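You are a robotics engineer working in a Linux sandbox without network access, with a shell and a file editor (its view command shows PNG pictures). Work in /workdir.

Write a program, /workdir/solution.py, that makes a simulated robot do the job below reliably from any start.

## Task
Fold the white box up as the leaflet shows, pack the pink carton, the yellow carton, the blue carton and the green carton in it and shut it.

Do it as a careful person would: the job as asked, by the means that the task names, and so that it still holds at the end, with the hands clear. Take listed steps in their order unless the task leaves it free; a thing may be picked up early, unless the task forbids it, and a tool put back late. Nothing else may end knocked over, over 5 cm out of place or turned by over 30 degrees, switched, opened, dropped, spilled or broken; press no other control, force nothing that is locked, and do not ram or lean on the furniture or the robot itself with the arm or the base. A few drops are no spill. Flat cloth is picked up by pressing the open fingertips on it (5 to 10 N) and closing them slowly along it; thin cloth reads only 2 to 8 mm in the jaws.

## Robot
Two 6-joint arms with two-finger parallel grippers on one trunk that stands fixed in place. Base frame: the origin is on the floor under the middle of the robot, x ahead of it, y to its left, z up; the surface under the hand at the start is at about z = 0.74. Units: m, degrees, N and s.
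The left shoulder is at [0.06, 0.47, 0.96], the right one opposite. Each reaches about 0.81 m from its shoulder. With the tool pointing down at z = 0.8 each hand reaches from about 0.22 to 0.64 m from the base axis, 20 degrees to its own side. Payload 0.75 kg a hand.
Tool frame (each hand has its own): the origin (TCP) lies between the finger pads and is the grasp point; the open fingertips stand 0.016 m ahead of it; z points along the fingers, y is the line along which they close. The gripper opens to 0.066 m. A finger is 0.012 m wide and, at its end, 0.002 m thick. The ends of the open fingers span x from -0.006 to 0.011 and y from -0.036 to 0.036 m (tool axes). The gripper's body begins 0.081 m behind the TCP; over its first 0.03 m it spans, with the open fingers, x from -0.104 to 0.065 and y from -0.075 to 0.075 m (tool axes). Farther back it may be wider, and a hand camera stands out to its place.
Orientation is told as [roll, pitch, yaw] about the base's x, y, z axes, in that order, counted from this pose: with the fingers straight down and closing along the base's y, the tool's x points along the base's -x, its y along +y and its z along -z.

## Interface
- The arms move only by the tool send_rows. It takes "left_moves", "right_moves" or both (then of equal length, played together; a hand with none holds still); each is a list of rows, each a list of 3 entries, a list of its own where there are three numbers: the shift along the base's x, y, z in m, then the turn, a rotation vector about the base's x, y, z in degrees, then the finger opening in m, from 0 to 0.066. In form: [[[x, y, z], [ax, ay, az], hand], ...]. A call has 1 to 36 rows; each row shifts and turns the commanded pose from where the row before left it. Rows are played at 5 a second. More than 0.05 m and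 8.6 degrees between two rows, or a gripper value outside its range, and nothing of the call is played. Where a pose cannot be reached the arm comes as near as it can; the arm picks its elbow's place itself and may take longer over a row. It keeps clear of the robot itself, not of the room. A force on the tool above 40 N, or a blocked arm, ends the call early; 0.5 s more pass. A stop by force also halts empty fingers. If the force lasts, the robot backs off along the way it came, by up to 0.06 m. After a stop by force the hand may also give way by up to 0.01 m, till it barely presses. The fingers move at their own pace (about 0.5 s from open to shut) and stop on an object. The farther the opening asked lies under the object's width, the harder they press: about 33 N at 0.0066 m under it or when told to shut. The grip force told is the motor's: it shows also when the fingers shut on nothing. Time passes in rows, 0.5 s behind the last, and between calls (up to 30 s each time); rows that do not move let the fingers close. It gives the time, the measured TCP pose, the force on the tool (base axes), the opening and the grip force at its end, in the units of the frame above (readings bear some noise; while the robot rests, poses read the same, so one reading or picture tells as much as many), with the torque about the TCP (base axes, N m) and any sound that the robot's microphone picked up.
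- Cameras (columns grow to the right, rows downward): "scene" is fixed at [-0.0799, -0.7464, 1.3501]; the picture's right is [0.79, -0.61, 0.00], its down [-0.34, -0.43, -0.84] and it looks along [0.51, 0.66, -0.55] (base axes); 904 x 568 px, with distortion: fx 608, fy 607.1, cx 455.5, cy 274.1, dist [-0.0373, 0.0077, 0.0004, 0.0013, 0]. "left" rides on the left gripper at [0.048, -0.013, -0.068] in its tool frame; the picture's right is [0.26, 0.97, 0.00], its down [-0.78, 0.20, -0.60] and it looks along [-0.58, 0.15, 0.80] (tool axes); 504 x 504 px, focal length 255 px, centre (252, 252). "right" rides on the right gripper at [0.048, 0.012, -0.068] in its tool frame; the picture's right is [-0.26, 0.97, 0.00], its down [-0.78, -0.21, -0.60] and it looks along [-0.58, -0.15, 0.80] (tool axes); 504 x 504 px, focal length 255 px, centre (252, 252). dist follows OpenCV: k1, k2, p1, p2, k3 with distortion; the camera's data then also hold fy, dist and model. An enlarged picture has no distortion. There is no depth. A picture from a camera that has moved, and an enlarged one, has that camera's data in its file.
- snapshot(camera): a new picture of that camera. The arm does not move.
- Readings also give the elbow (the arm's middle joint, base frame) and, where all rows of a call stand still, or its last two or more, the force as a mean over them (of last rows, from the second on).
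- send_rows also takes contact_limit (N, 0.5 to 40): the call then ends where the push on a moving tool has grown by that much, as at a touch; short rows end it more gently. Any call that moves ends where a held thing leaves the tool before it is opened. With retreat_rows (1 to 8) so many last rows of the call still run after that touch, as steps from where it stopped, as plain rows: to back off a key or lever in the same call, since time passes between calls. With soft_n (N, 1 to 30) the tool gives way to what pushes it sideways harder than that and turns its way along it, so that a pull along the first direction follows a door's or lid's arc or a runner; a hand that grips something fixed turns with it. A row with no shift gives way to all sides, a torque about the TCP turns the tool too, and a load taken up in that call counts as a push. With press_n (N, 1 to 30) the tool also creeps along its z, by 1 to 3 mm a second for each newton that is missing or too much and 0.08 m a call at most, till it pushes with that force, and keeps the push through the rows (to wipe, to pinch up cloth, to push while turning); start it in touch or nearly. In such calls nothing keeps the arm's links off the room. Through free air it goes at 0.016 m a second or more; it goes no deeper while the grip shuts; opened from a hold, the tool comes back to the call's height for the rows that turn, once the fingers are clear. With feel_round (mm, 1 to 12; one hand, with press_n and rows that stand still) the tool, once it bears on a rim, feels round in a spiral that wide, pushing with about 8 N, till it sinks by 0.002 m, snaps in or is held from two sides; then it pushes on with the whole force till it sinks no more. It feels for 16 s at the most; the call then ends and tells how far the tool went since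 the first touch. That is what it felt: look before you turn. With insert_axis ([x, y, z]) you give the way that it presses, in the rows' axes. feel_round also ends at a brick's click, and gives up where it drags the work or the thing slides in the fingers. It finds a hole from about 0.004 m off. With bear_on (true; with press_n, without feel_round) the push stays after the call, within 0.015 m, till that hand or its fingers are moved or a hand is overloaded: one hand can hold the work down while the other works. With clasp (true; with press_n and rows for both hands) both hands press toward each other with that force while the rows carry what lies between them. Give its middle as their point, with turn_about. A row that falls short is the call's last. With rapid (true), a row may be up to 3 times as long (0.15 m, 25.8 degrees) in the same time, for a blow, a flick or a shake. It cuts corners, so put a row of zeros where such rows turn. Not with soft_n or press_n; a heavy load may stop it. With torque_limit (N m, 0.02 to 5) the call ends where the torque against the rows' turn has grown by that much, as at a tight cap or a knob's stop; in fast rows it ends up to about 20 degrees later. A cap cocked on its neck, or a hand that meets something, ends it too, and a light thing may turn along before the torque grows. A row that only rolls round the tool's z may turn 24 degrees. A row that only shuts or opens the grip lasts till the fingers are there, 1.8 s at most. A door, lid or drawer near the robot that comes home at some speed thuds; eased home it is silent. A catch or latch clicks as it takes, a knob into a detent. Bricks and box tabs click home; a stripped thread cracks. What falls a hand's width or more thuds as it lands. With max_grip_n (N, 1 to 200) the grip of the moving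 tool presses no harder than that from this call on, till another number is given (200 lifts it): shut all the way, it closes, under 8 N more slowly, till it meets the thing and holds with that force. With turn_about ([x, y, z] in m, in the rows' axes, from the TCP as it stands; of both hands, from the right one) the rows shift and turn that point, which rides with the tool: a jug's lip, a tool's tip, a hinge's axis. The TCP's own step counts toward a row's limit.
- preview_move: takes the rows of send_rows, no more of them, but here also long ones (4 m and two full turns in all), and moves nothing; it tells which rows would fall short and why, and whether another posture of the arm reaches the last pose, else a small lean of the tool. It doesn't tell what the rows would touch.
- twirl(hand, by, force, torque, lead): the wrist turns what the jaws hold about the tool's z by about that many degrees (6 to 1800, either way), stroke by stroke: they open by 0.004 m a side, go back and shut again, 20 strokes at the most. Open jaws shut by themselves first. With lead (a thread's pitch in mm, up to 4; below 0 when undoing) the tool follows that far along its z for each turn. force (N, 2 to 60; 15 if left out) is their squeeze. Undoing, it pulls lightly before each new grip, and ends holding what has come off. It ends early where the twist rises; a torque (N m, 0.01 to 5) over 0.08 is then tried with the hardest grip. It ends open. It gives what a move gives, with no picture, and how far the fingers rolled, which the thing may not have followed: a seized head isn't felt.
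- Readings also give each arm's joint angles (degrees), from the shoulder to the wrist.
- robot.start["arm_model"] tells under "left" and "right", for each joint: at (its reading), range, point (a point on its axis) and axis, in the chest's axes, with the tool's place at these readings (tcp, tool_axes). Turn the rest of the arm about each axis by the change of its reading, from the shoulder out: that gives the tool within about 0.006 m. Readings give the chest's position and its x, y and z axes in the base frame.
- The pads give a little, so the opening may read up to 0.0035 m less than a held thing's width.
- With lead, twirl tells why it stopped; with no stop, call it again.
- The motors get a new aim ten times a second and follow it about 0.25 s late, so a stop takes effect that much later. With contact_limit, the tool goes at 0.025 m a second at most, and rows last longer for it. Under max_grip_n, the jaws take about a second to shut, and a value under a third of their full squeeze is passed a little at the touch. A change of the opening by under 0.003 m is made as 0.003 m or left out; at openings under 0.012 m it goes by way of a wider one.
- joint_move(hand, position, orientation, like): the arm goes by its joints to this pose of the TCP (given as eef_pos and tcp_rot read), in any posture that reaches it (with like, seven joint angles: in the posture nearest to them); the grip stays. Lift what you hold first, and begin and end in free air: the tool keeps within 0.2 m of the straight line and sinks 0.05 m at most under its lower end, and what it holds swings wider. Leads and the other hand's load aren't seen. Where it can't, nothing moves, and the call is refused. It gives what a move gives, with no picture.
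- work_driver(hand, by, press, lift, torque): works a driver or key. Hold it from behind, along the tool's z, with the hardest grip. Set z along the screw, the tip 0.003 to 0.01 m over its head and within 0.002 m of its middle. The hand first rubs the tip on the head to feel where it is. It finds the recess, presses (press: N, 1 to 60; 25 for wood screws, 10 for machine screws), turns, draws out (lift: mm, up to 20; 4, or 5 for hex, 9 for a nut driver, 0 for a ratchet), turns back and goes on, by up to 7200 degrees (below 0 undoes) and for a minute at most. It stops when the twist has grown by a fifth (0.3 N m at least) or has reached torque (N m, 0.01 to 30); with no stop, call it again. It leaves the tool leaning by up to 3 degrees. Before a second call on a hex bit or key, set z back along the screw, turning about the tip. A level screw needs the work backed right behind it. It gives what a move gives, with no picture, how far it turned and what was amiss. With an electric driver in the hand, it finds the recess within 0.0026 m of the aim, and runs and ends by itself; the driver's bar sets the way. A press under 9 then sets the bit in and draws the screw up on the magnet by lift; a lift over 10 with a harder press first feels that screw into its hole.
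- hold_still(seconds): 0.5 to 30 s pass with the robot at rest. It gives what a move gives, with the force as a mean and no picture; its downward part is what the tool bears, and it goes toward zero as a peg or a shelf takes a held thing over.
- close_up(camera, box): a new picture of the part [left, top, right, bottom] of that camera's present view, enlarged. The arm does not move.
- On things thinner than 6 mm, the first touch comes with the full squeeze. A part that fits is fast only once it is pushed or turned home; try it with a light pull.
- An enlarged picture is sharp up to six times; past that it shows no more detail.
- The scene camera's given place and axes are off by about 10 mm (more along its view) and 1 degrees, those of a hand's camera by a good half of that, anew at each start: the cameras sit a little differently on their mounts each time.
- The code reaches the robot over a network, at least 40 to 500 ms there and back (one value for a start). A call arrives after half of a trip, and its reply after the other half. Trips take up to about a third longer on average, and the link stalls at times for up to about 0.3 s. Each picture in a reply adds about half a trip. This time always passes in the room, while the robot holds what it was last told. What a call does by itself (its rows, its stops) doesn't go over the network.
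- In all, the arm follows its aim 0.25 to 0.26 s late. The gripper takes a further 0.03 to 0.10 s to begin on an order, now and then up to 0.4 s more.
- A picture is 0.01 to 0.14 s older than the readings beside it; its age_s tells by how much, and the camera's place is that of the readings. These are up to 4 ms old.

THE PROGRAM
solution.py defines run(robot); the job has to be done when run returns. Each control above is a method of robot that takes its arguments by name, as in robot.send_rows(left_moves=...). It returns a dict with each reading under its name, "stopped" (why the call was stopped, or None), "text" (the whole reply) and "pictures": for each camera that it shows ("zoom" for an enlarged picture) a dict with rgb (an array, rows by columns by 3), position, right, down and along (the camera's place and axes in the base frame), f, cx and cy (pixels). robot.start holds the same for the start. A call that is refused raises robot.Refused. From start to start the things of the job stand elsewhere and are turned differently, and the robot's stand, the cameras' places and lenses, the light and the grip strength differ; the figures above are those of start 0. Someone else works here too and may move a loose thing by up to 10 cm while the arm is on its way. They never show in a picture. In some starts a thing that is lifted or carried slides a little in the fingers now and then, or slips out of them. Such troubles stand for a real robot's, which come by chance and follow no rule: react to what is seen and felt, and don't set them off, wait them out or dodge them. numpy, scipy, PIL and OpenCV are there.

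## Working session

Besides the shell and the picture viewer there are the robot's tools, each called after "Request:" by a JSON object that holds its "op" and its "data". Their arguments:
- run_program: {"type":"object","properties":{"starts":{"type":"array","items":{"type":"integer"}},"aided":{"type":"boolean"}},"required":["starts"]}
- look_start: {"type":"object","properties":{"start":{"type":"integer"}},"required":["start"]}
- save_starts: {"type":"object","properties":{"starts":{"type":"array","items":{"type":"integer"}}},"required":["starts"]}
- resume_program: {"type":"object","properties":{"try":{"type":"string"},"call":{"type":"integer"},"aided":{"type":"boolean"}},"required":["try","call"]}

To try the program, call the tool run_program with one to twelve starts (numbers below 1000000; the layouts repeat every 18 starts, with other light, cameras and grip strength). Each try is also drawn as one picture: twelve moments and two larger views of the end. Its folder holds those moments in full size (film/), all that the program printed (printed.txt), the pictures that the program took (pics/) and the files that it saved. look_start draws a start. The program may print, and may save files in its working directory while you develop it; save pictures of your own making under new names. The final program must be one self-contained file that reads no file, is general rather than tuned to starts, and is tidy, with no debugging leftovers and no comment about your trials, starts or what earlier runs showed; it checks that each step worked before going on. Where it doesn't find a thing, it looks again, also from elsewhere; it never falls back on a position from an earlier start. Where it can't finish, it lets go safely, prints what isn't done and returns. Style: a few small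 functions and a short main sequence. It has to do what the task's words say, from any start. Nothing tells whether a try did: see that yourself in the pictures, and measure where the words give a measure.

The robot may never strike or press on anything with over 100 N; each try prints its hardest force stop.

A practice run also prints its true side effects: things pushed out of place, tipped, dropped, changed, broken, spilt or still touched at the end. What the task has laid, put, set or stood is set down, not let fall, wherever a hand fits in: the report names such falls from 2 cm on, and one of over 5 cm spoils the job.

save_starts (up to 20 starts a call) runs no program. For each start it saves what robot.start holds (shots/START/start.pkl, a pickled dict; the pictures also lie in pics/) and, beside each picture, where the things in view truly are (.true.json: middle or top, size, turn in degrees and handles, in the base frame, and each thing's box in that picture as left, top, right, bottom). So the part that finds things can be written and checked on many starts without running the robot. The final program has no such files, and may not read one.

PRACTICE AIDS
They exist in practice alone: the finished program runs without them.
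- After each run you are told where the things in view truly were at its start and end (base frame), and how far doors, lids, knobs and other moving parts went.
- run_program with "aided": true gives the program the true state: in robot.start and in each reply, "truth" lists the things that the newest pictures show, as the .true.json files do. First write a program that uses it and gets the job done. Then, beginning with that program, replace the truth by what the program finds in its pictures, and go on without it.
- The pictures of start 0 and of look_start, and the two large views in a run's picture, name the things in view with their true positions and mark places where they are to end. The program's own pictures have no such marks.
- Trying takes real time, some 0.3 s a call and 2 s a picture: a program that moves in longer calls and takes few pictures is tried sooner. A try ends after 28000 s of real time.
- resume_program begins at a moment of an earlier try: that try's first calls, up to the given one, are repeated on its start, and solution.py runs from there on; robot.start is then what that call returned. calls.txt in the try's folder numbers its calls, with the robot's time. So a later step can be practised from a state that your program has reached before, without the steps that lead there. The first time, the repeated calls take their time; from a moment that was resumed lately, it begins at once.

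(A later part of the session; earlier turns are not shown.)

Request:
{"op": "run_program", "data": {"starts": [7,15,5,9], "aided": true}}

```text
start 7: the program ran to its end; ended at 1443 s after 679 calls; force stops 0; side effects: none; picture: runs/079_start7/film.png
truly, at the start (base frame, m): white box middle [0.288, -0.178, 0.741], turned -165.0 degrees; pink carton middle [0.294, 0.178, 0.76], turned -41.0 degrees; white box inside top [0.289, -0.18, 0.743], turned -165.0 degrees; yellow carton middle [0.378, 0.19, 0.76], turned -51.0 degrees; blue carton middle [0.391, 0.274, 0.76], turned -48.0 degrees; green carton middle [0.474, 0.286, 0.76], turned -38.0 degrees; white box left front ear middle [0.379, -0.042, 0.741], turned to -0.0 degrees (shut 90.0, open 0.0); white box front wall middle [0.26, -0.073, 0.741], turned to -0.0 degrees (shut 90.0, open 0.0); white box wall top middle [0.253, -0.044, 0.741], turned to -0.0 degrees (shut 90.0, open 0.0); white box left side middle [0.407, -0.146, 0.741], turned to 0.0 degrees (shut 90.0, open 0.0); order board middle [0.377, 0.225, 0.744], turned -45.0 degrees; white box inner wall middle [0.245, -0.016, 0.741], turned to -0.0 degrees (shut 90.0, open 0.0); white box left back ear middle [0.435, -0.25, 0.741], turned to 0.0 degrees (shut 90.0, open 0.0); white box back wall middle [0.316, -0.283, 0.741], turned to -0.0 degrees (shut 90.0, open 0.0); box leaflet middle [0.582, -0.233, 0.873], turned -90.0 degrees; white box left lid wing middle [0.452, -0.356, 0.741], turned to 0.0 degrees (shut 90.0, open 0.0)
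truly, at the end (base frame, m): white box middle [0.339, -0.123, 0.741], turned 179.0 degrees; pink carton middle [0.379, -0.162, 0.754], turned -90.0 degrees; white box inside top [0.339, -0.125, 0.743], turned 179.0 degrees; yellow carton middle [0.297, -0.161, 0.754], turned -91.0 degrees; blue carton middle [0.379, -0.097, 0.754], turned -92.0 degrees; green carton middle [0.299, -0.094, 0.754], turned -91.0 degrees; order board middle [0.377, 0.225, 0.744], turned -45.0 degrees; white box back wall middle [0.337, -0.206, 0.768], turned to 87.7 degrees (shut 90.0, open 0.0); white box right back ear middle [0.27, -0.2, 0.768], turned to 89.5 degrees (shut 90.0, open 0.0); white box left back ear middle [0.405, -0.203, 0.768], turned to 89.5 degrees (shut 90.0, open 0.0); white box lid middle [0.339, -0.13, 0.794], turned to 92.9 degrees (shut 90.0, open 0.0); white box right lid wing middle [0.249, -0.125, 0.773], turned to 96.2 degrees (shut 90.0, open 0.0); white box right side middle [0.242, -0.121, 0.768], turned to 89.5 degrees (shut 90.0, open 0.0); box leaflet middle [0.603, -0.236, 0.873], turned -91.0 degrees; white box left side middle [0.435, -0.125, 0.768], turned to 89.5 degrees (shut 90.0, open 0.0); white box wall top middle [0.34, -0.045, 0.795], turned to 88.0 degrees (shut 90.0, open 0.0)
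truly, parts that move: white box left front ear turns from 90 (shut) to 0 (open) degrees: -0 at the start, -15.8 to 156.5 on the way, 89.6 at the end; white box front wall turns from 90 (shut) to 0 (open) degrees: -0 at the start, -2.5 to 90.6 on the way, 89.5 at the end; white box wall top turns from 90 (shut) to 0 (open) degrees: -0 at the start, -0.1 to 89.1 on the way, 88 at the end; white box left side turns from 90 (shut) to 0 (open) degrees: 0 at the start, 0 to 142 on the way, 89.5 at the end; white box inner wall turns from 90 (shut) to 0 (open) degrees: -0 at the start, -0 to 125.3 on the way, 91.1 at the end; white box left back ear turns from 90 (shut) to 0 (open) degrees: 0 at the start, -15.7 to 152.3 on the way, 89.5 at the end; white box back wall turns from 90 (shut) to 0 (open) degrees: -0 at the start, -1.4 to 90.5 on the way, 87.7 at the end; white box left lid wing turns from 90 (shut) to 0 (open) degrees: 0 at the start, 0 to 171.9 on the way, 97.9 at the end

start 15: the program ran to its end; ended at 1483 s after 752 calls; force stops 3, the hardest at 48 N; side effects: none; picture: runs/079_start15/film.png
truly, at the start (base frame, m): white box middle [0.394, -0.181, 0.741], turned -177.0 degrees; pink carton middle [0.581, 0.222, 0.76], turned 115.0 degrees; white box inside top [0.394, -0.183, 0.743], turned -177.0 degrees; yellow carton middle [0.499, 0.244, 0.76], turned 105.0 degrees; blue carton middle [0.454, 0.173, 0.76], turned 108.0 degrees; green carton middle [0.372, 0.195, 0.76], turned 118.0 degrees; order board middle [0.486, 0.212, 0.744], turned 111.0 degrees; white box inner wall middle [0.385, -0.014, 0.741], turned to -0.0 degrees (shut 90.0, open 0.0); white box right front ear middle [0.266, -0.08, 0.741],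 turned to -0.0 degrees (shut 90.0, open 0.0); white box wall top middle [0.387, -0.043, 0.741], turned to -0.0 degrees (shut 90.0, open 0.0); white box front wall middle [0.388, -0.073, 0.741], turned to -0.0 degrees (shut 90.0, open 0.0); white box right side middle [0.271, -0.187, 0.741], turned to 0.0 degrees (shut 90.0, open 0.0); white box right back ear middle [0.277, -0.294, 0.741], turned to 0.0 degrees (shut 90.0, open 0.0); white box left front ear middle [0.511, -0.067, 0.741], turned to -0.0 degrees (shut 90.0, open 0.0); white box back wall middle [0.399, -0.289, 0.741], turned to -0.0 degrees (shut 90.0, open 0.0); white box left side middle [0.517, -0.175, 0.741], turned to 0.0 degrees (shut 90.0, open 0.0)
truly, at the end (base frame, m): white box middle [0.379, -0.155, 0.741], turned -174.0 degrees; pink carton middle [0.422, -0.192, 0.754], turned 95.0 degrees; white box inside top [0.379, -0.157, 0.743], turned -174.0 degrees; yellow carton middle [0.341, -0.197, 0.754], turned 96.0 degrees; blue carton middle [0.415, -0.12, 0.754], turned -83.0 degrees; green carton middle [0.335, -0.126, 0.754], turned -83.0 degrees; white box right lid wing middle [0.314, -0.373, 0.784], turned to 99.9 degrees (shut 90.0, open 0.0); white box lid flap middle [0.41, -0.443, 0.797], turned to 69.1 degrees (shut 90.0, open 0.0); white box lid middle [0.402, -0.363, 0.764], turned to -2.7 degrees (shut 90.0, open 0.0); white box left lid wing middle [0.49, -0.354, 0.784], turned to 98.9 degrees (shut 90.0, open 0.0); white box right back ear middle [0.32, -0.243, 0.769], turned to 85.5 degrees (shut 90.0, open 0.0); white box back wall middle [0.391, -0.262, 0.747], turned to 11.5 degrees (shut 90.0, open 0.0); order board middle [0.486, 0.212, 0.744], turned 111.0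 degrees; white box left back ear middle [0.455, -0.228, 0.769], turned to 85.5 degrees (shut 90.0, open 0.0); white box right side middle [0.282, -0.166, 0.768], turned to 88.9 degrees (shut 90.0, open 0.0); white box left side middle [0.475, -0.145, 0.768], turned to 88.9 degrees (shut 90.0, open 0.0)
truly, parts that move: white box inner wall turns from 90 (shut) to 0 (open) degrees: -0 at the start, -0 to 124.9 on the way, 98.4 at the end; white box right front ear turns from 90 (shut) to 0 (open) degrees: -0 at the start, -10.3 to 153.6 on the way, 89.6 at the end; white box wall top turns from 90 (shut) to 0 (open) degrees: -0 at the start, -0.1 to 81.3 on the way, 80.7 at the end; white box front wall turns from 90 (shut) to 0 (open) degrees: -0 at the start, -2.1 to 90.6 on the way, 89.5 at the end; white box right side turns from 90 (shut) to 0 (open) degrees: 0 at the start, 0 to 139.6 on the way, 88.9 at the end; white box right back ear turns from 90 (shut) to 0 (open) degrees: 0 at the start, -10.3 to 157.6 on the way, 85.5 at the end; white box left front ear turns from 90 (shut) to 0 (open) degrees: -0 at the start, -9.2 to 151.6 on the way, 90.6 at the end; white box back wall turns from 90 (shut) to 0 (open) degrees: -0 at the start, -1.2 to 21.4 on the way, 11.5 at the end
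Trying again: the right hand cannot get where it is needed.
Trying again: the right hand cannot get where it is needed.
Trying again: the box is not where it was.
Trying again: the right hand cannot get where it is needed.
Not done: the lid is not shut.

start 5: the program ran to its end; ended at 380 s after 192 calls; force stops 0; side effects: none; picture: runs/079_start5/film.png
truly, at the start (base frame, m): white box middle [0.459, -0.268, 0.741], turned 19.0 degrees; pink carton middle [0.532, 0.088, 0.76], turned -11.0 degrees; white box inside top [0.458, -0.266, 0.743], turned 19.0 degrees; yellow carton middle [0.597, 0.141, 0.76], turned -21.0 degrees; green carton middle [0.632, 0.273, 0.76], turned -8.0 degrees; white box back wall middle [0.423, -0.166, 0.741], turned to -0.0 degrees (shut 90.0, open 0.0); white box left back ear middle [0.307, -0.207, 0.741], turned to 0.0 degrees (shut 90.0, open 0.0); white box lid middle [0.389, -0.069, 0.741], turned to 0.0 degrees (shut 90.0, open 0.0); white box left lid wing middle [0.281, -0.103, 0.741], turned to 0.0 degrees (shut 90.0, open 0.0); white box left side middle [0.343, -0.309, 0.741], turned to 0.0 degrees (shut 90.0, open 0.0); white box right back ear middle [0.539, -0.126, 0.741], turned to 0.0 degrees (shut 90.0, open 0.0); white box right lid wing middle [0.494, -0.028, 0.741], turned to 0.0 degrees (shut 90.0, open 0.0); white box right side middle [0.575, -0.227, 0.741], turned to 0.0 degrees (shut 90.0, open 0.0); white box lid flap middle [0.356, 0.024, 0.741], turned to 0.0 degrees (shut 90.0, open 0.0); white box front wall middle [0.495, -0.37, 0.741], turned to -0.0 degrees (shut 90.0, open 0.0); white box left front ear middle [0.379, -0.41, 0.741], turned to -0.0 degrees (shut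 90.0, open 0.0)
truly, at the end (base frame, m): white box middle [0.417, -0.288, 0.742], turned 19.0 degrees; pink carton middle [0.532, 0.088, 0.76], turned -11.0 degrees; white box inside top [0.416, -0.286, 0.743], turned 19.0 degrees; yellow carton middle [0.597, 0.141, 0.76], turned -21.0 degrees; blue carton middle [0.566, 0.22, 0.76], turned -18.0 degrees; green carton middle [0.632, 0.273, 0.76], turned -8.0 degrees; white box left front ear middle [0.336, -0.43, 0.742], turned to 0.0 degrees (shut 90.0, open 0.0); white box left side middle [0.3, -0.328, 0.742], turned to 0.0 degrees (shut 90.0, open 0.0); white box front wall middle [0.452, -0.39, 0.742], turned to 0.0 degrees (shut 90.0, open 0.0); white box wall top middle [0.462, -0.418, 0.742], turned to -0.0 degrees (shut 90.0, open 0.0); white box inner wall middle [0.472, -0.446, 0.742], turned to -0.0 degrees (shut 90.0, open 0.0); white box left back ear middle [0.265, -0.227, 0.742], turned to 0.1 degrees (shut 90.0, open 0.0); white box right front ear middle [0.55, -0.355, 0.767], turned to 0.3 degrees (shut 90.0, open 0.0); white box right side middle [0.515, -0.253, 0.767], turned to 74.0 degrees (shut 90.0, open 0.0); white box back wall middle [0.381, -0.185, 0.742], turned to -0.0 degrees (shut 90.0, open 0.0); white box right back ear middle [0.479, -0.152, 0.767], turned to 0.3 degrees (shut 90.0, open 0.0)
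truly, parts that move: white box back wall turns from 90 (shut) to 0 (open) degrees: -0 at the start, -0 to 0.1 on the way, -0 at the end; white box left back ear turns from 90 (shut) to 0 (open) degrees: 0 at the start, 0 to 0.1 on the way, 0.1 at the end; white box lid turns from 90 (shut) to 0 (open) degrees: 0 at the start, -0.1 to 0 on the way, 0 at the end; white box left lid wing turns from 90 (shut) to 0 (open) degrees: 0 at the start, 0 to 0 on the way, 0 at the end; white box left side turns from 90 (shut) to 0 (open) degrees: 0 at the start, 0 to 0 on the way, 0 at the end; white box right back ear turns from 90 (shut) to 0 (open) degrees: 0 at the start, -10 to 0.3 on the way, 0.3 at the end; white box right lid wing turns from 90 (shut) to 0 (open) degrees: 0 at the start, 0 to 0 on the way, 0 at the end; white box right side turns from 90 (shut) to 0 (open) degrees: 0 at the start, 0 to 139.5 on the way, 74 at the end
Trying again: the right hand cannot get where it is needed.
Not done: the box is not turned.

start 9: the program ran to its end; ended at 505 s after 264 calls; force stops 1, the hardest at 40 N; side effects: none; picture: runs/079_start9/film.png
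truly, at the start (base frame, m): white box middle [0.271, -0.126, 0.741], turned 163.0 degrees; pink carton middle [0.518, 0.299, 0.76], turned 118.0 degrees; white box inside top [0.27, -0.127, 0.743], turned 163.0 degrees; yellow carton middle [0.435, 0.316, 0.76], turned 108.0 degrees; blue carton middle [0.394, 0.243, 0.76], turned 111.0 degrees; green carton middle [0.311, 0.261, 0.76], turned 121.0 degrees; order board middle [0.423, 0.284, 0.744], turned 114.0 degrees; white box front wall middle [0.302, -0.022, 0.741], turned to -0.0 degrees (shut 90.0, open 0.0); white box wall top middle [0.31, 0.007, 0.741], turned to -0.0 degrees (shut 90.0, open 0.0); white box inner wall middle [0.319, 0.035, 0.741], turned to -0.0 degrees (shut 90.0, open 0.0); white box right front ear middle [0.184, 0.013, 0.741], turned to -0.0 degrees (shut 90.0, open 0.0); white box left front ear middle [0.419, -0.058, 0.741], turned to -0.0 degrees (shut 90.0, open 0.0); white box right side middle [0.153, -0.09, 0.741], turned to -0.0 degrees (shut 90.0, open 0.0); white box left side middle [0.388, -0.161, 0.741], turned to 0.0 degrees (shut 90.0, open 0.0); white box back wall middle [0.239, -0.229, 0.741], turned to -0.0 degrees (shut 90.0, open 0.0); white box left back ear middle [0.357, -0.264, 0.741], turned to 0.0 degrees (shut 90.0, open 0.0)
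truly, at the end (base frame, m): white box middle [0.309, -0.1, 0.742], turned 132.0 degrees; pink carton middle [0.518, 0.299, 0.76], turned 118.0 degrees; white box inside top [0.308, -0.101, 0.743], turned 132.0 degrees; yellow carton middle [0.435, 0.316, 0.76], turned 108.0 degrees; blue carton middle [0.394, 0.243, 0.76], turned 111.0 degrees; green carton middle [0.311, 0.261, 0.76], turned 121.0 degrees; order board middle [0.423, 0.284, 0.744], turned 114.0 degrees; white box left lid wing middle [0.225, -0.328, 0.742], turned to 0.0 degrees (shut 90.0, open 0.0); white box left back ear middle [0.298, -0.248, 0.767], turned to -0.7 degrees (shut 90.0, open 0.0); white box right front ear middle [0.307, 0.062, 0.751], turned to 0.0 degrees (shut 90.0, open 0.0); white box left side middle [0.377, -0.176, 0.768], turned to 78.0 degrees (shut 90.0, open 0.0); white box lid middle [0.152, -0.242, 0.742], turned to -0.1 degrees (shut 90.0, open 0.0); white box back wall middle [0.229, -0.173, 0.742], turned to 0.0 degrees (shut 90.0, open 0.0); white box right side middle [0.227, -0.01, 0.751], turned to 20.6 degrees (shut 90.0, open 0.0); box leaflet middle [0.621, -0.224, 0.873], turned -85.0 degrees; white box inner wall middle [0.433, 0.012, 0.742], turned to 0.0 degrees (shut 90.0, open 0.0)
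truly, parts that move: white box front wall turns from 90 (shut) to 0 (open) degrees: -0 at the start, -0 to 0.3 on the way, 0.2 at the end; white box wall top turns from 90 (shut) to 0 (open) degrees: -0 at the start, -0 to 0.1 on the way, 0 at the end; white box inner wall turns from 90 (shut) to 0 (open) degrees: -0 at the start, -0 to -0 on the way, 0 at the end; white box right front ear turns from 90 (shut) to 0 (open) degrees: -0 at the start, -0 to -0 on the way, 0 at the end; white box left front ear turns from 90 (shut) to 0 (open) degrees: -0 at the start, -4.4 to -0 on the way, -0.7 at the end; white box right side turns from 90 (shut) to 0 (open) degrees: -0 at the start, -0 to 20.6 on the way, 20.6 at the end; white box left side turns from 90 (shut) to 0 (open) degrees: 0 at the start, 0 to 136.8 on the way, 78 at the end; white box back wall turns from 90 (shut) to 0 (open) degrees: -0 at the start, -0 to 0.1 on the way, 0 at the end
Trying again: the right hand cannot get where it is needed.
Not done: the right side is not folded.
```

```bash
cd /workdir && python3 dev/lg.py 079_start15 "^P\d|^look.* ok |^carton|^\d+/\d+ |^grip|^down|^PACK|^ear|^peel|^sw" | cut -c1-260 | tail -60
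```

```text
g0 t730 o [-6. 24.5] i [-14.2 24.5] l 0 F [2 1 0] g 8/22 iw=122 wt=57 [348 -95 746] -166.0
right [-0.6 -25.6 -27.8] [2.4 1.8 2.8] 46.0
g20 t733 o [-1.2 24.9] i [-19.9 25.1] l 0 F [-1 1 0] g 19/3 iw=118 wt=46 [347 -92 743] -164.0
right [-0.7 -26. -28.3] [1.8 1.4 2.4] 46.0
g30 t736 o [4.3 26.8] i [-26.1 27.] l 0 F [3 2 0] g 30/1 fw=88 iw=107 [345 -88 742] -165.0
right [-1. -26.4 -28.7] [1.3 0.6 0.5] 46.0
g0 t739 o [-7.5 26.9] i [-15.7 27.] l 1 F [-1 1 1] g 8/26 fw=91 iw=122 wt=56 [345 -96 742] -166.0
right [-0.7 -26.8 -29.] [1.3 1.5 3.] 46.0
g20 t742 o [-2.5 27.] i [-20.8 27.2] l 1 F [-2 0 0] g 18/2 fw=90 iw=115 wt=46 [344 -93 742] -166.0
right [-0.8 -26.9 -29.1] [1.8 0.9 1.8] 46.0
g30 t745 o [3. 27.1] i [-26.5 27.5] l 1 F [-2 0 1] g 30/1 fw=88 iw=105 [343 -89 741] -165.0
right [-1. -26.7 -29.2] [1.5 0.5 1.8] 46.0
g0 t748 o [-7.7 27.4] i [-15.9 27.5] l 1 F [-1 0 1] g 8/28 fw=90 iw=122 wt=57 [344 -97 742] -166.0
right [-0.8 -26.9 -29.4] [1.4 0. 3.8] 46.0
g20 t752 o [-2.1 27.5] i [-22. 27.7] l 1 F [-1 1 1] g 20/1 fw=89 iw=113 wt=46 [344 -93 742] -165.0
right [-1. -26.9 -29.5] [0.5 1.5 0.7] 46.0
LOCK_FRONT_WALL t765
f87 t780 o [9.7 47.7] i [-25.8 103.2] l 57 F [3 1 2] g 66/0 fw=81 iw=73 rfe=88 [339 -75 741] -168.0
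STOP t794 stopped in row 2 (left hand): the held thing left the tool; the commanded p [] l [370. 15.7 745.2] [0.6 -1.3 0.3]
g30 t806 o [9.1 9.] i [-20.9 8.8] l -0 F [-3 -1 -2] g 30/0 iw=103 wt=71 [337 -69 742] -167.0
right [2.7 1. 1.7] [-0.4 1.2 27.6] 30.59520085303006
g0 t809 o [-2. 9.6] i [-10.2 9.5] l -0 F [-2 0 -1] g 8/28 iw=109 [336 -73 742] -169.0
right [3. 0.1 1.7] [-0.4 -0.1 27.2] 29.617818671274097
SOUND t812 [('heard', 'click, click')]
g20 t812 o [3.8 10.1] i [-16.5 10.] l -0 F [-2 -1 -2] g 20/0 iw=100 ls=89 rs=89 wt=80 [336 -73 742] -169.0
right [3.4 -0.7 0.7] [0.8 0.7 22.4] 28.895943778970825
second t828 o [308. 222.2] i [266.7 223.1] l 1 F [-1 0 1] g 66/0 iw=98 wt=81 [336 -72 742] -169.0
FOLD_FLAP t832 left lid wing
FOLD_FLAP t948 right lid wing
SLIDE_BOX t948 [326.5 -79.5 189.5] -> [330. -80. 196.]
FOLD_FLAP t1067 lid flap
SHUT_LID t1244
SLIDE_BOX t1244 [346.4 -70.5 197.6] -> [370. -140. 188.]
pin [0.4 2.4 11.2] [-2.6 -0.1 -2.3]
lifted t1290 o [-116.8 178.8] i [-118.7 180.] l 32 F [-2 1 -1] g 2/11 l=13 lf=68 [370 -138 742] -172.0
let go t1296 o [-180.4 130.3] i [-216.6 128.4] l -3 F [-1 -1 -2] g 36/0 l=-1 [369 -138 741] -173.0
STOP t1301 stopped in row 20 (right hand): the force on the tool passed its limit at 4 [] r [457.3 -456.1 791.9] [0.6 -0.2 4.3]
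PRINT Trying again: the right hand cannot get where it is needed.
SHUT_LID t1320
pin [-2.4 4. 14.6] [-2.2 0.9 -2.7]
lifted t1345 o [-120.6 178.9] i [-122.7 180.] l 28 F [-2 3 -1] g 2/12 l=11 lf=62 [373 -145 744] -173.0
let go t1351 o [-186.1 130.9] i [-222.2 126.6] l -7 F [0 0 -2] g 36/0 l=-0 lf=61 [373 -150 741] -173.0
STOP t1357 stopped in row 25 (right hand): the force on the tool passed its limit at 4 [] r [459.7 -461.7 792.1] [-0.2 -0.2 3.4]
PRINT Trying again: the right hand cannot get where it is needed.
look108 r t1376 FAIL 0.52/252 [377 -160 739 187] e [4.5 -10.6] 1 bw=0/16 l=21/-0
look109 r t1384 FAIL 0.61/234 [373 -150 739 187] e [0.9 -0.4] 0 l=24/-0
SHUT_LID t1388
pin [-1.2 2.5 12.9] [-3.1 0.4 -2.4]
look112 r t1404 FAIL 0.40/54 [373 -148 739 186] e [0.9 1.8] -0 l=24/-2 lf=63/63
PRINT Trying again: the box is not where it was.
SHUT_LID t1422
pin [-2.2 2.6 13.7] [-2.5 2.3 -3.2]
lifted t1448 o [-121.3 182.] i [-121.3 182.] l 22 F [-2 2 0] g 0/0 l=9 lf=78 [377 -153 741] -173.0
let go t1454 o [-191.7 130.5] i [-226.7 122.6] l -13 F [1 1 -2] g 36/0 l=-3 lf=69 [377 -153 741] -173.0
STOP t1461 stopped in row 25 (right hand): the force on the tool passed its limit at 4 [] r [479.4 -482.3 786.] [-0.1 -0.4 3.1]
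PRINT Trying again: the right hand cannot get where it is needed.
PRINT Not done: the lid is not shut.
Trying again: the box is not where it was.
Trying again: the right hand cannot get where it is needed.
Not done: the lid is not shut.
```

```bash
cd /workdir && cat runs/079_start5/log.txt | cut -c1-230 | tail -45; echo; cat runs/079_start9/log.txt | cut -c1-230 | tail -60
```

```text
look22 r t176 ok 0.94/179 [ 414.2 -292.9  740.6   18.3] err [-1.8 -4.9] -1 | rs=103 | true rbe=0.3 rfe=0.3 rs=81.5
SLIDE_BOX t176 [ 414.2 -292.9   18.3] -> [ 410.  -290.    58.3] 
look23 r t184 ok 0.73/113 [ 413.1 -294.   740.6   18. ] err [-2.9 -6. ] -1 | rs=104 | true rbe=0.3 rfe=0.3 rs=81.5
look24 r t196 FAIL 0.06/239 [ 389.  -312.   740.6   53. ] err [-28. -24.] 34 | rs=104 | true rbe=0.3 rfe=0.3 rs=74.0
look25 r t199 FAIL 0.11/282 [ 451.8 -313.4  740.6   34.9] err [ 34.8 -25.4] 16 | rs=104 | true rbe=0.3 rfe=0.3 rs=74.0
look26 r t202 ok 0.61/330 [ 413.2 -292.9  740.6   18.5] err [-3.8 -4.9] -1 | rs=104 rfe=2 | true rbe=0.3 rfe=0.3 rs=74.0
SLIDE_BOX t202 [ 413.2 -292.9   18.5] -> [ 440.  -290.    58.5] 
look27 r t206 ok 0.73/111 [ 412.9 -293.9  740.6   18. ] err [-4.1 -5.9] -1 | rs=107 rfe=2 | true rbe=0.3 rfe=0.3 rs=74.0
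look28 r t218 FAIL 0.03/252 [ 434.  -302.2  740.6   57.4] err [ 17.  -14.2] 38 | rs=107 rfe=2 | true rbe=0.3 rfe=0.3 rs=74.0
look29 r t221 FAIL 0.08/201 [ 486.3 -372.3  740.6   36.7] err [ 69.3 -84.3] 18 | rs=107 rfe=2 | true rbe=0.3 rfe=0.3 rs=74.0
look30 r t224 FAIL 0.46/342 [ 429.7 -287.4  740.6   18.3] err [12.7  0.6] -1 | rs=108 | true rbe=0.3 rfe=0.3 rs=74.0
look31 r t227 FAIL 0.55/287 [ 413.8 -294.2  740.5   18.3] err [-3.2 -6.2] -1 | rs=107 rfe=1 | true rbe=0.3 rfe=0.3 rs=74.0
look32 r t232 ok 0.81/268 [ 413.4 -293.4  740.5   18.4] err [-3.6 -5.4] -1 | rs=107 rfe=1 | true rbe=0.3 rfe=0.3 rs=74.0
SLIDE_BOX t232 [ 413.4 -293.4   18.4] -> [ 410.  -320.    58.4] 
look33 r t236 ok 0.73/111 [ 413.6 -294.9  740.5   18.1] err [-3.4 -6.9] -1 | rs=109 rfe=1 | true rbe=0.3 rfe=0.3 rs=74.0
look34 r t247 FAIL 0.04/232 [ 418.5 -333.8  740.5   55.9] err [  1.5 -45.8] 37 | rs=109 rfe=2 | true rbe=0.3 rfe=0.3 rs=74.0
look35 r t250 FAIL 0.11/213 [ 487.4 -372.1  740.5   33. ] err [ 70.4 -84.1] 14 | rs=109 rfe=1 rbe=-1 | true rbe=0.3 rfe=0.3 rs=74.0
look36 r t253 ok 0.64/290 [ 413.3 -292.5  740.4   18.5] err [-3.7 -4.5] -1 | rs=109 rfe=2 | true rbe=0.3 rfe=0.3 rs=74.0
SLIDE_BOX t253 [ 413.3 -292.5   18.5] -> [ 410.  -260.    58.5] 
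look37 r t258 ok 0.73/111 [ 413.5 -293.7  740.4   18.1] err [-3.5 -5.7] -1 | rs=111 rfe=2 | true rbe=0.3 rfe=0.3 rs=74.0
look38 r t270 FAIL 0.07/181 [ 425.5 -282.5  740.4   63.8] err [8.5 5.5] 45 | rs=111 rfe=2 | true rbe=0.3 rfe=0.3 rs=74.0
look39 r t273 FAIL 0.08/277 [ 446.6 -290.9  740.4   35.6] err [29.6 -2.9] 17 | rs=111 rfe=2 | true rbe=0.3 rfe=0.3 rs=74.0
look40 r t276 FAIL 0.46/312 [ 433.1 -287.2  740.4   18.3] err [16.1  0.8] -1 | rs=114 rfe=1 | true rbe=0.3 rfe=0.3 rs=74.0
look41 r t279 ok 0.59/273 [ 414.2 -294.2  740.4   18.4] err [-2.8 -6.2] -1 | rs=111 rfe=2 | true rbe=0.3 rfe=0.3 rs=74.0
SLIDE_BOX t279 [ 414.2 -294.2   18.4] -> [ 380.  -290.    58.4] 
look42 r t283 ok 0.73/112 [ 413.8 -293.8  740.4   18.1] err [-3.2 -5.8] -1 | rs=113 rfe=2 | true rbe=0.3 rfe=0.3 rs=74.0
look43 r t295 FAIL 0.07/189 [ 390.  -313.3  740.4   58.5] err [-27.  -25.3] 39 | rs=113 rfe=2 | true rbe=0.3 rfe=0.3 rs=74.0
look44 r t298 FAIL 0.09/310 [ 438.  -280.9  740.4   34. ] err [21.   7.1] 15 | rs=113 rfe=2 | true rbe=0.3 rfe=0.3 rs=74.0
look45 r t301 ok 0.56/283 [ 413.9 -293.8  740.4   18.4] err [-3.1 -5.8] -1 | rs=113 rfe=2 | true rbe=0.3 rfe=0.3 rs=74.0
SLIDE_BOX t301 [ 413.9 -293.8   18.4] -> [ 440.  -320.    58.4] 
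look46 r t305 ok 0.73/111 [ 414.2 -295.3  740.3   18.1] err [-2.8 -7.3] -1 | rs=115 rfe=2 | true rbe=0.3 rfe=0.3 rs=74.0
look47 r t317 FAIL 0.04/264 [ 439.3 -340.4  740.3   56.8] err [ 22.3 -52.4] 38 | rs=115 rfe=2 | true rbe=0.3 rfe=0.3 rs=74.0
look48 r t320 FAIL 0.11/233 [ 488.8 -366.7  740.4   37.1] err [ 71.8 -78.7] 18 | rs=115 rfe=2 | true rbe=0.3 rfe=0.3 rs=74.0
look49 r t323 ok 0.58/351 [ 413.6 -292.3  740.3   18.3] err [-3.4 -4.3] -1 | rs=115 rfe=2 | true rbe=0.3 rfe=0.3 rs=74.0
SLIDE_BOX t323 [ 413.6 -292.3   18.3] -> [ 440.  -260.    58.3] 
look50 r t327 ok 0.73/111 [ 413.3 -293.4  740.3   18.1] err [-3.7 -5.4] -1 | rs=117 rfe=2 | true rbe=0.3 rfe=0.3 rs=74.0
look51 r t339 FAIL 0.04/256 [ 435.7 -269.5  740.3   59.5] err [18.7 18.5] 41 | rs=117 rfe=2 | true rbe=0.3 rfe=0.3 rs=74.0
look52 r t342 FAIL 0.09/250 [ 455.3 -308.7  740.3   36.3] err [ 38.3 -20.7] 17 | rs=117 rfe=2 | true rbe=0.3 rfe=0.3 rs=74.0
look53 r t345 ok 0.56/345 [ 413.4 -292.5  740.3   18.3] err [-3.6 -4.5] -1 | rs=117 rfe=2 | true rbe=0.3 rfe=0.3 rs=74.0
SLIDE_BOX t345 [ 413.4 -292.5   18.3] -> [ 380.  -320.    58.3] 
look54 r t356 ok 0.78/77 [ 415.9 -292.3  740.2   18. ] err [-1.1 -4.3] -1 | rs=115 rfe=3 | true rbe=0.3 rfe=0.3 rs=74.0
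look55 r t370 FAIL 0.09/118 [ 398.8 -330.5  740.2   52.3] err [-18.2 -42.5] 33 | rs=115 rfe=3 | true rbe=0.3 rfe=0.3 rs=74.0
look56 r t373 FAIL 0.13/209 [ 426.6 -260.2  740.2   32.9] err [ 9.6 27.8] 14 | rs=115 rfe=3 | true rs=74.0
look57 r t376 ok 0.89/106 [ 414.3 -292.8  740.2   18.6] err [-2.7 -4.8] -0 | rs=114 rfe=2 | true rbe=0.3 rfe=0.3 rs=74.0
PRINT Not done: the box is not turned.

look23 r t174 ok 0.90/78 [ 269.8 -130.2  740.4  162.1] err [ 5.8 -1.2] -1 | ls=80 | true lbe=-0.8 lfe=-0.8 ls=80.2
look24 r t184 ok 0.94/145 [318.8 -80.6 740.5 141. ] err [ 4.8 -0.6] -0 | ls=80 | true lbe=-0.8 lfe=-0.8 ls=79.7 rbe=0.2
look25 r t187 ok 0.91/87 [319.4 -81.3 740.6 141.1] err [ 5.4 -1.3] 0 | ls=80 | true lbe=-0.8 lfe=-0.8 ls=79.7
P27    t191 -60 1 o [53.8 -0.2] i [-11.2   2.7] l 2.5 F [-4  8 22] g 65.1/0
peel   t194   o [26.8 38.9] i [-9.2  3.6] l -44.4 F [ 0  3 20] g 50.4/0
look26 r t205 ok 0.92/168 [319.1 -79.2 740.6 140.7] err [ 5.1 -0.2] -0 | ls=79 rs=11 | true lbe=-0.8 lfe=-0.8 ls=79.7 rbe=0.2 rs=11.0
look27 r t209 ok 0.92/91 [319.2 -79.5 740.8 140.8] err [ 5.2 -0.5] -0 | ls=79 rs=11 | true lbe=-0.8 lfe=-0.8 ls=79.7 rs=11.0
P31    t213 -60 1 o [57.5 -0.1] i [-7.8  2.8] l 2.5 F [-1  0 22] g 65.3/0
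peel   t218   o [30.  36.4] i [-3.6  3.6] l -44.3 F [ 1  0 21] g 46.9/0
look28 r t228 ok 0.91/158 [318.8 -80.8 740.8 139.6] err [ 4.8 -0.8] -0 | ls=79 rs=17 | true fw=0.2 lbe=-0.8 lfe=-0.8 ls=79.3 rbe=-1.1 rs=17.2
look29 r t232 ok 0.92/95 [319.  -80.7 740.8 139.6] err [ 5.  -0.7] -0 | ls=79 rs=18 | true fw=0.2 lbe=-0.8 lfe=-0.8 ls=79.3 rs=17.2
P35    t236 -60 1 o [56.3 -0.2] i [-9.4  2.7] l 2.5 F [-1  0 24] g 65.8/0
peel   t240   o [27.7 35.6] i [-5.7  3.7] l -43.8 F [ 1  0 22] g 46.2/0
look30 r t250 ok 0.90/156 [318.4 -82.2 740.9 139.1] err [ 5.4 -0.2] 0 | ls=78 lfe=-1 rs=21 | true fw=0.2 lbe=-0.8 lfe=-0.8 ls=79.2 rbe=-1.3 rs=20.0
look31 r t254 ok 0.92/96 [318.6 -82.4 740.9 139. ] err [ 5.6 -0.4] -0 | ls=78 lfe=-1 rs=21 | true fw=0.2 lbe=-0.8 lfe=-0.8 ls=79.2 rs=20.0
P27    t259 -60 1 o [54.4 -0.3] i [-10.5   2.6] l 2.5 F [ 0  1 23] g 64.9/0
peel   t263   o [27.5 36.8] i [-6.6  3.8] l -44.1 F [ 1  0 19] g 47.4/0
look32 r t273 ok 0.89/153 [317.7 -83.9 740.9 138.1] err [4.7 0.1] -1 | ls=78 lfe=-2 rs=22 | true lbe=-0.8 lfe=-0.8 ls=79.0 rbe=-1.3 rs=19.9
look33 r t277 ok 0.92/97 [318.1 -83.4 740.9 137.8] err [5.1 0.6] -1 | ls=78 lfe=-2 rs=21 | true lbe=-0.8 lfe=-0.8 ls=79.0 rs=19.9
P31    t282 -60 1 o [54.4 -0.2] i [-10.6   2.7] l 2.5 F [-2  3 25] g 65.1/0
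peel   t286   o [23.6 33.9] i [-7.4  3.8] l -44.3 F [ 1  0 20] g 43.2/0
look34 r t296 ok 0.89/152 [318.  -84.7 740.9 137.5] err [5.  0.3] -1 | ls=77 lfe=-2 rs=22 | true fw=0.2 lbe=-0.8 lfe=-0.7 ls=78.9 rbe=-1.3 rs=20.0
look35 r t301 ok 0.92/95 [318.1 -84.8 740.9 137.5] err [5.1 0.2] -1 | ls=77 lfe=-2 rs=21 | true fw=0.2 lbe=-0.8 lfe=-0.7 ls=78.9 rs=20.0
P25    t304 -60 1 o [54.8 -0.1] i [-10.2   2.8] l 2.5 F [-4  8 21] g 65.1/0
peel   t308   o [27.9 36.2] i [-5.5  3.8] l -44.2 F [ 1  1 19] g 46.5/0
look36 r t318 ok 0.89/152 [317.6 -85.5 740.9 137. ] err [4.6 0.5] -0 | ls=78 lfe=-2 rs=22 | true fw=0.2 lbe=-0.8 lfe=-0.7 ls=78.8 rbe=-1.3 rs=20.0
look37 r t322 ok 0.92/98 [318.1 -85.6 740.9 136.8] err [5.1 0.4] -0 | ls=78 lfe=-2 rs=21 | true fw=0.2 lbe=-0.8 lfe=-0.7 ls=78.8 rs=20.0
P28    t327 -60 1 o [54.5 -0.1] i [-10.7   2.8] l 2.6 F [-2  4 22] g 65.3/0
peel   t332   o [23.6 34.4] i [-7.7  3.6] l -44.6 F [ 2 -3 19] g 43.9/0
look38 r t342 ok 0.88/151 [316.7 -87.9 740.9 135.9] err [4.7 0.1] -0 | ls=77 lfe=-2 rs=22 | true lbe=-0.8 lfe=-0.7 ls=78.6 rbe=-1.1 rs=20.2
look39 r t346 ok 0.92/96 [317.5 -87.  740.9 135.7] err [5.5 1. ] -0 | ls=77 lfe=-2 rs=21 | true lbe=-0.8 lfe=-0.7 ls=78.6 rs=20.2
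P31    t350 -60 1 o [53.8 -0. ] i [-11.2   2.9] l 2.6 F [ 0  0 23] g 65.1/0
peel   t354   o [23.  33.4] i [-7.6  3.8] l -44.0 F [ 1 -1 18] g 42.6/0
look40 r t364 ok 0.88/151 [316.9 -89.5 740.9 135.8] err [4.9 0.5] -0 | ls=77 lfe=-2 rs=22 | true fw=0.2 lbe=-0.8 lfe=-0.7 ls=78.5 rbe=-0.9 rs=19.0
look41 r t368 ok 0.92/96 [317.2 -90.  740.9 135.8] err [5.2 0. ] -0 | ls=78 lfe=-2 rs=21 | true fw=0.2 lbe=-0.8 lfe=-0.7 ls=78.5 rs=19.0
P30    t372 -60 1 o [55.4 -0.1] i [-10.    2.9] l 2.6 F [-1  3 22] g 65.5/0
peel   t376   o [24.3 33.9] i [-7.   3.7] l -44.0 F [ 1 -2 20] g 43.5/0
look42 r t386 ok 0.89/150 [316.9 -90.4 740.9 135.5] err [4.9 0.6] -1 | ls=77 lfe=-2 rs=22 | true lbe=-0.7 lfe=-0.7 ls=78.4 rbe=-1.2 rs=20.4
look43 r t390 ok 0.92/98 [317.3 -91.  741.  135.4] err [ 5.3 -0. ] -1 | ls=77 lfe=-2 rs=22 | true lbe=-0.7 lfe=-0.7 ls=78.4 rs=20.4
P32    t395 -60 1 o [55.8  0.2] i [-9.6  2.9] l 2.4 F [ 0 -1 21] g 65.5/0
peel   t398   o [24.2 33. ] i [-6.   3.8] l -44.0 F [ 1 -2 21] g 42.1/0
look44 r t409 ok 0.89/151 [315.7 -91.7 741.  135. ] err [4.7 0.3] -1 | ls=77 lfe=-2 rs=22 | true fw=0.3 lbe=-0.7 lfe=-0.7 ls=78.3 rbe=-1.1 rs=20.1
look45 r t413 ok 0.92/100 [315.5 -91.7 740.9 134.9] err [4.5 0.3] -1 | ls=77 lfe=-2 rs=22 | true fw=0.3 lbe=-0.7 lfe=-0.7 ls=78.3 rs=20.1
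P31    t417 -60 1 o [54.7 -0.1] i [-10.4   2.8] l 2.6 F [-3  4 23] g 65.1/0
peel   t422   o [23.7 34.3] i [-7.2  4.1] l -44.3 F [ 1 -1 20] g 43.2/0
look46 r t432 ok 0.88/149 [314.8 -93.7 741.  134.2] err [4.8 0.3] -1 | ls=77 lfe=-2 rs=22 | true fw=0.2 lbe=-0.7 lfe=-0.7 ls=78.2 rbe=-1.3 rs=20.5
look47 r t436 ok 0.91/96 [315.1 -93.5 740.9 134.1] err [5.1 0.5] -1 | ls=77 lfe=-2 rs=22 | true fw=0.2 lbe=-0.7 lfe=-0.7 ls=78.2 rs=20.5
P38    t441 -60 1 o [56.3 -0.1] i [-9.7  2.8] l 2.5 F [ 1 -2 27] g 66.0/0
peel   t446   o [23.4 33.6] i [-6.9  4.2] l -44.1 F [ 2 -2 20] g 42.3/0
look48 r t456 ok 0.89/151 [314.4 -96.3 740.9 133.4] err [ 5.4 -0.3] -1 | ls=77 lfe=-2 rs=22 | true fw=0.2 lbe=-0.7 lfe=-0.7 ls=78.1 rbe=-1.3 rs=20.6
look49 r t460 ok 0.92/95 [314.3 -96.2 740.9 133.3] err [ 5.3 -0.2] -1 | ls=77 lfe=-2 rs=22 | true fw=0.2 lbe=-0.7 lfe=-0.7 ls=78.1 rs=20.6
P32    t464 -60 1 o [55.7  0.1] i [-9.3  3. ] l 2.5 F [-1  3 24] g 65.1/0
   STOP t468 stopped in row 14 (right hand): the force on the tool passed its limit at 4 [] r [279.   26.2 757.5] [ 1.6 -0.8  4.8]
PRINT Trying again: the right hand cannot get where it is needed.
look50 r t478 ok 0.90/158 [314.4 -99.6 741.  132.3] err [ 4.4 -0.6] -1 | ls=77 lfe=-1 rs=21 | true fw=0.2 lbe=-0.7 lfe=-0.7 ls=78.0 rbe=-1.3 rs=19.5
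look51 r t482 ok 0.92/96 [314.4 -99.5 741.  132.3] err [ 4.4 -0.5] -1 | ls=77 lfe=-1 rs=20 | true fw=0.2 lbe=-0.7 lfe=-0.7 ls=78.0 rs=19.5
P34    t486 -60 1 o [56.1  0.1] i [-9.3  2.9] l 2.5 F [-3  4 24] g 65.5/0
peel   t490   o [25.  33.4] i [-5.6  3.7] l -44.2 F [ 1 -1 20] g 42.6/0
look52 r t500 ok 0.91/151 [ 313.5 -100.5  741.   131.7] err [ 4.5 -0.5] -0 | ls=77 lfe=-2 rs=22 | true fw=0.2 lbe=-0.7 lfe=-0.7 ls=78.0 rbe=-1.3 rs=20.6
PRINT Not done: the right side is not folded.
```

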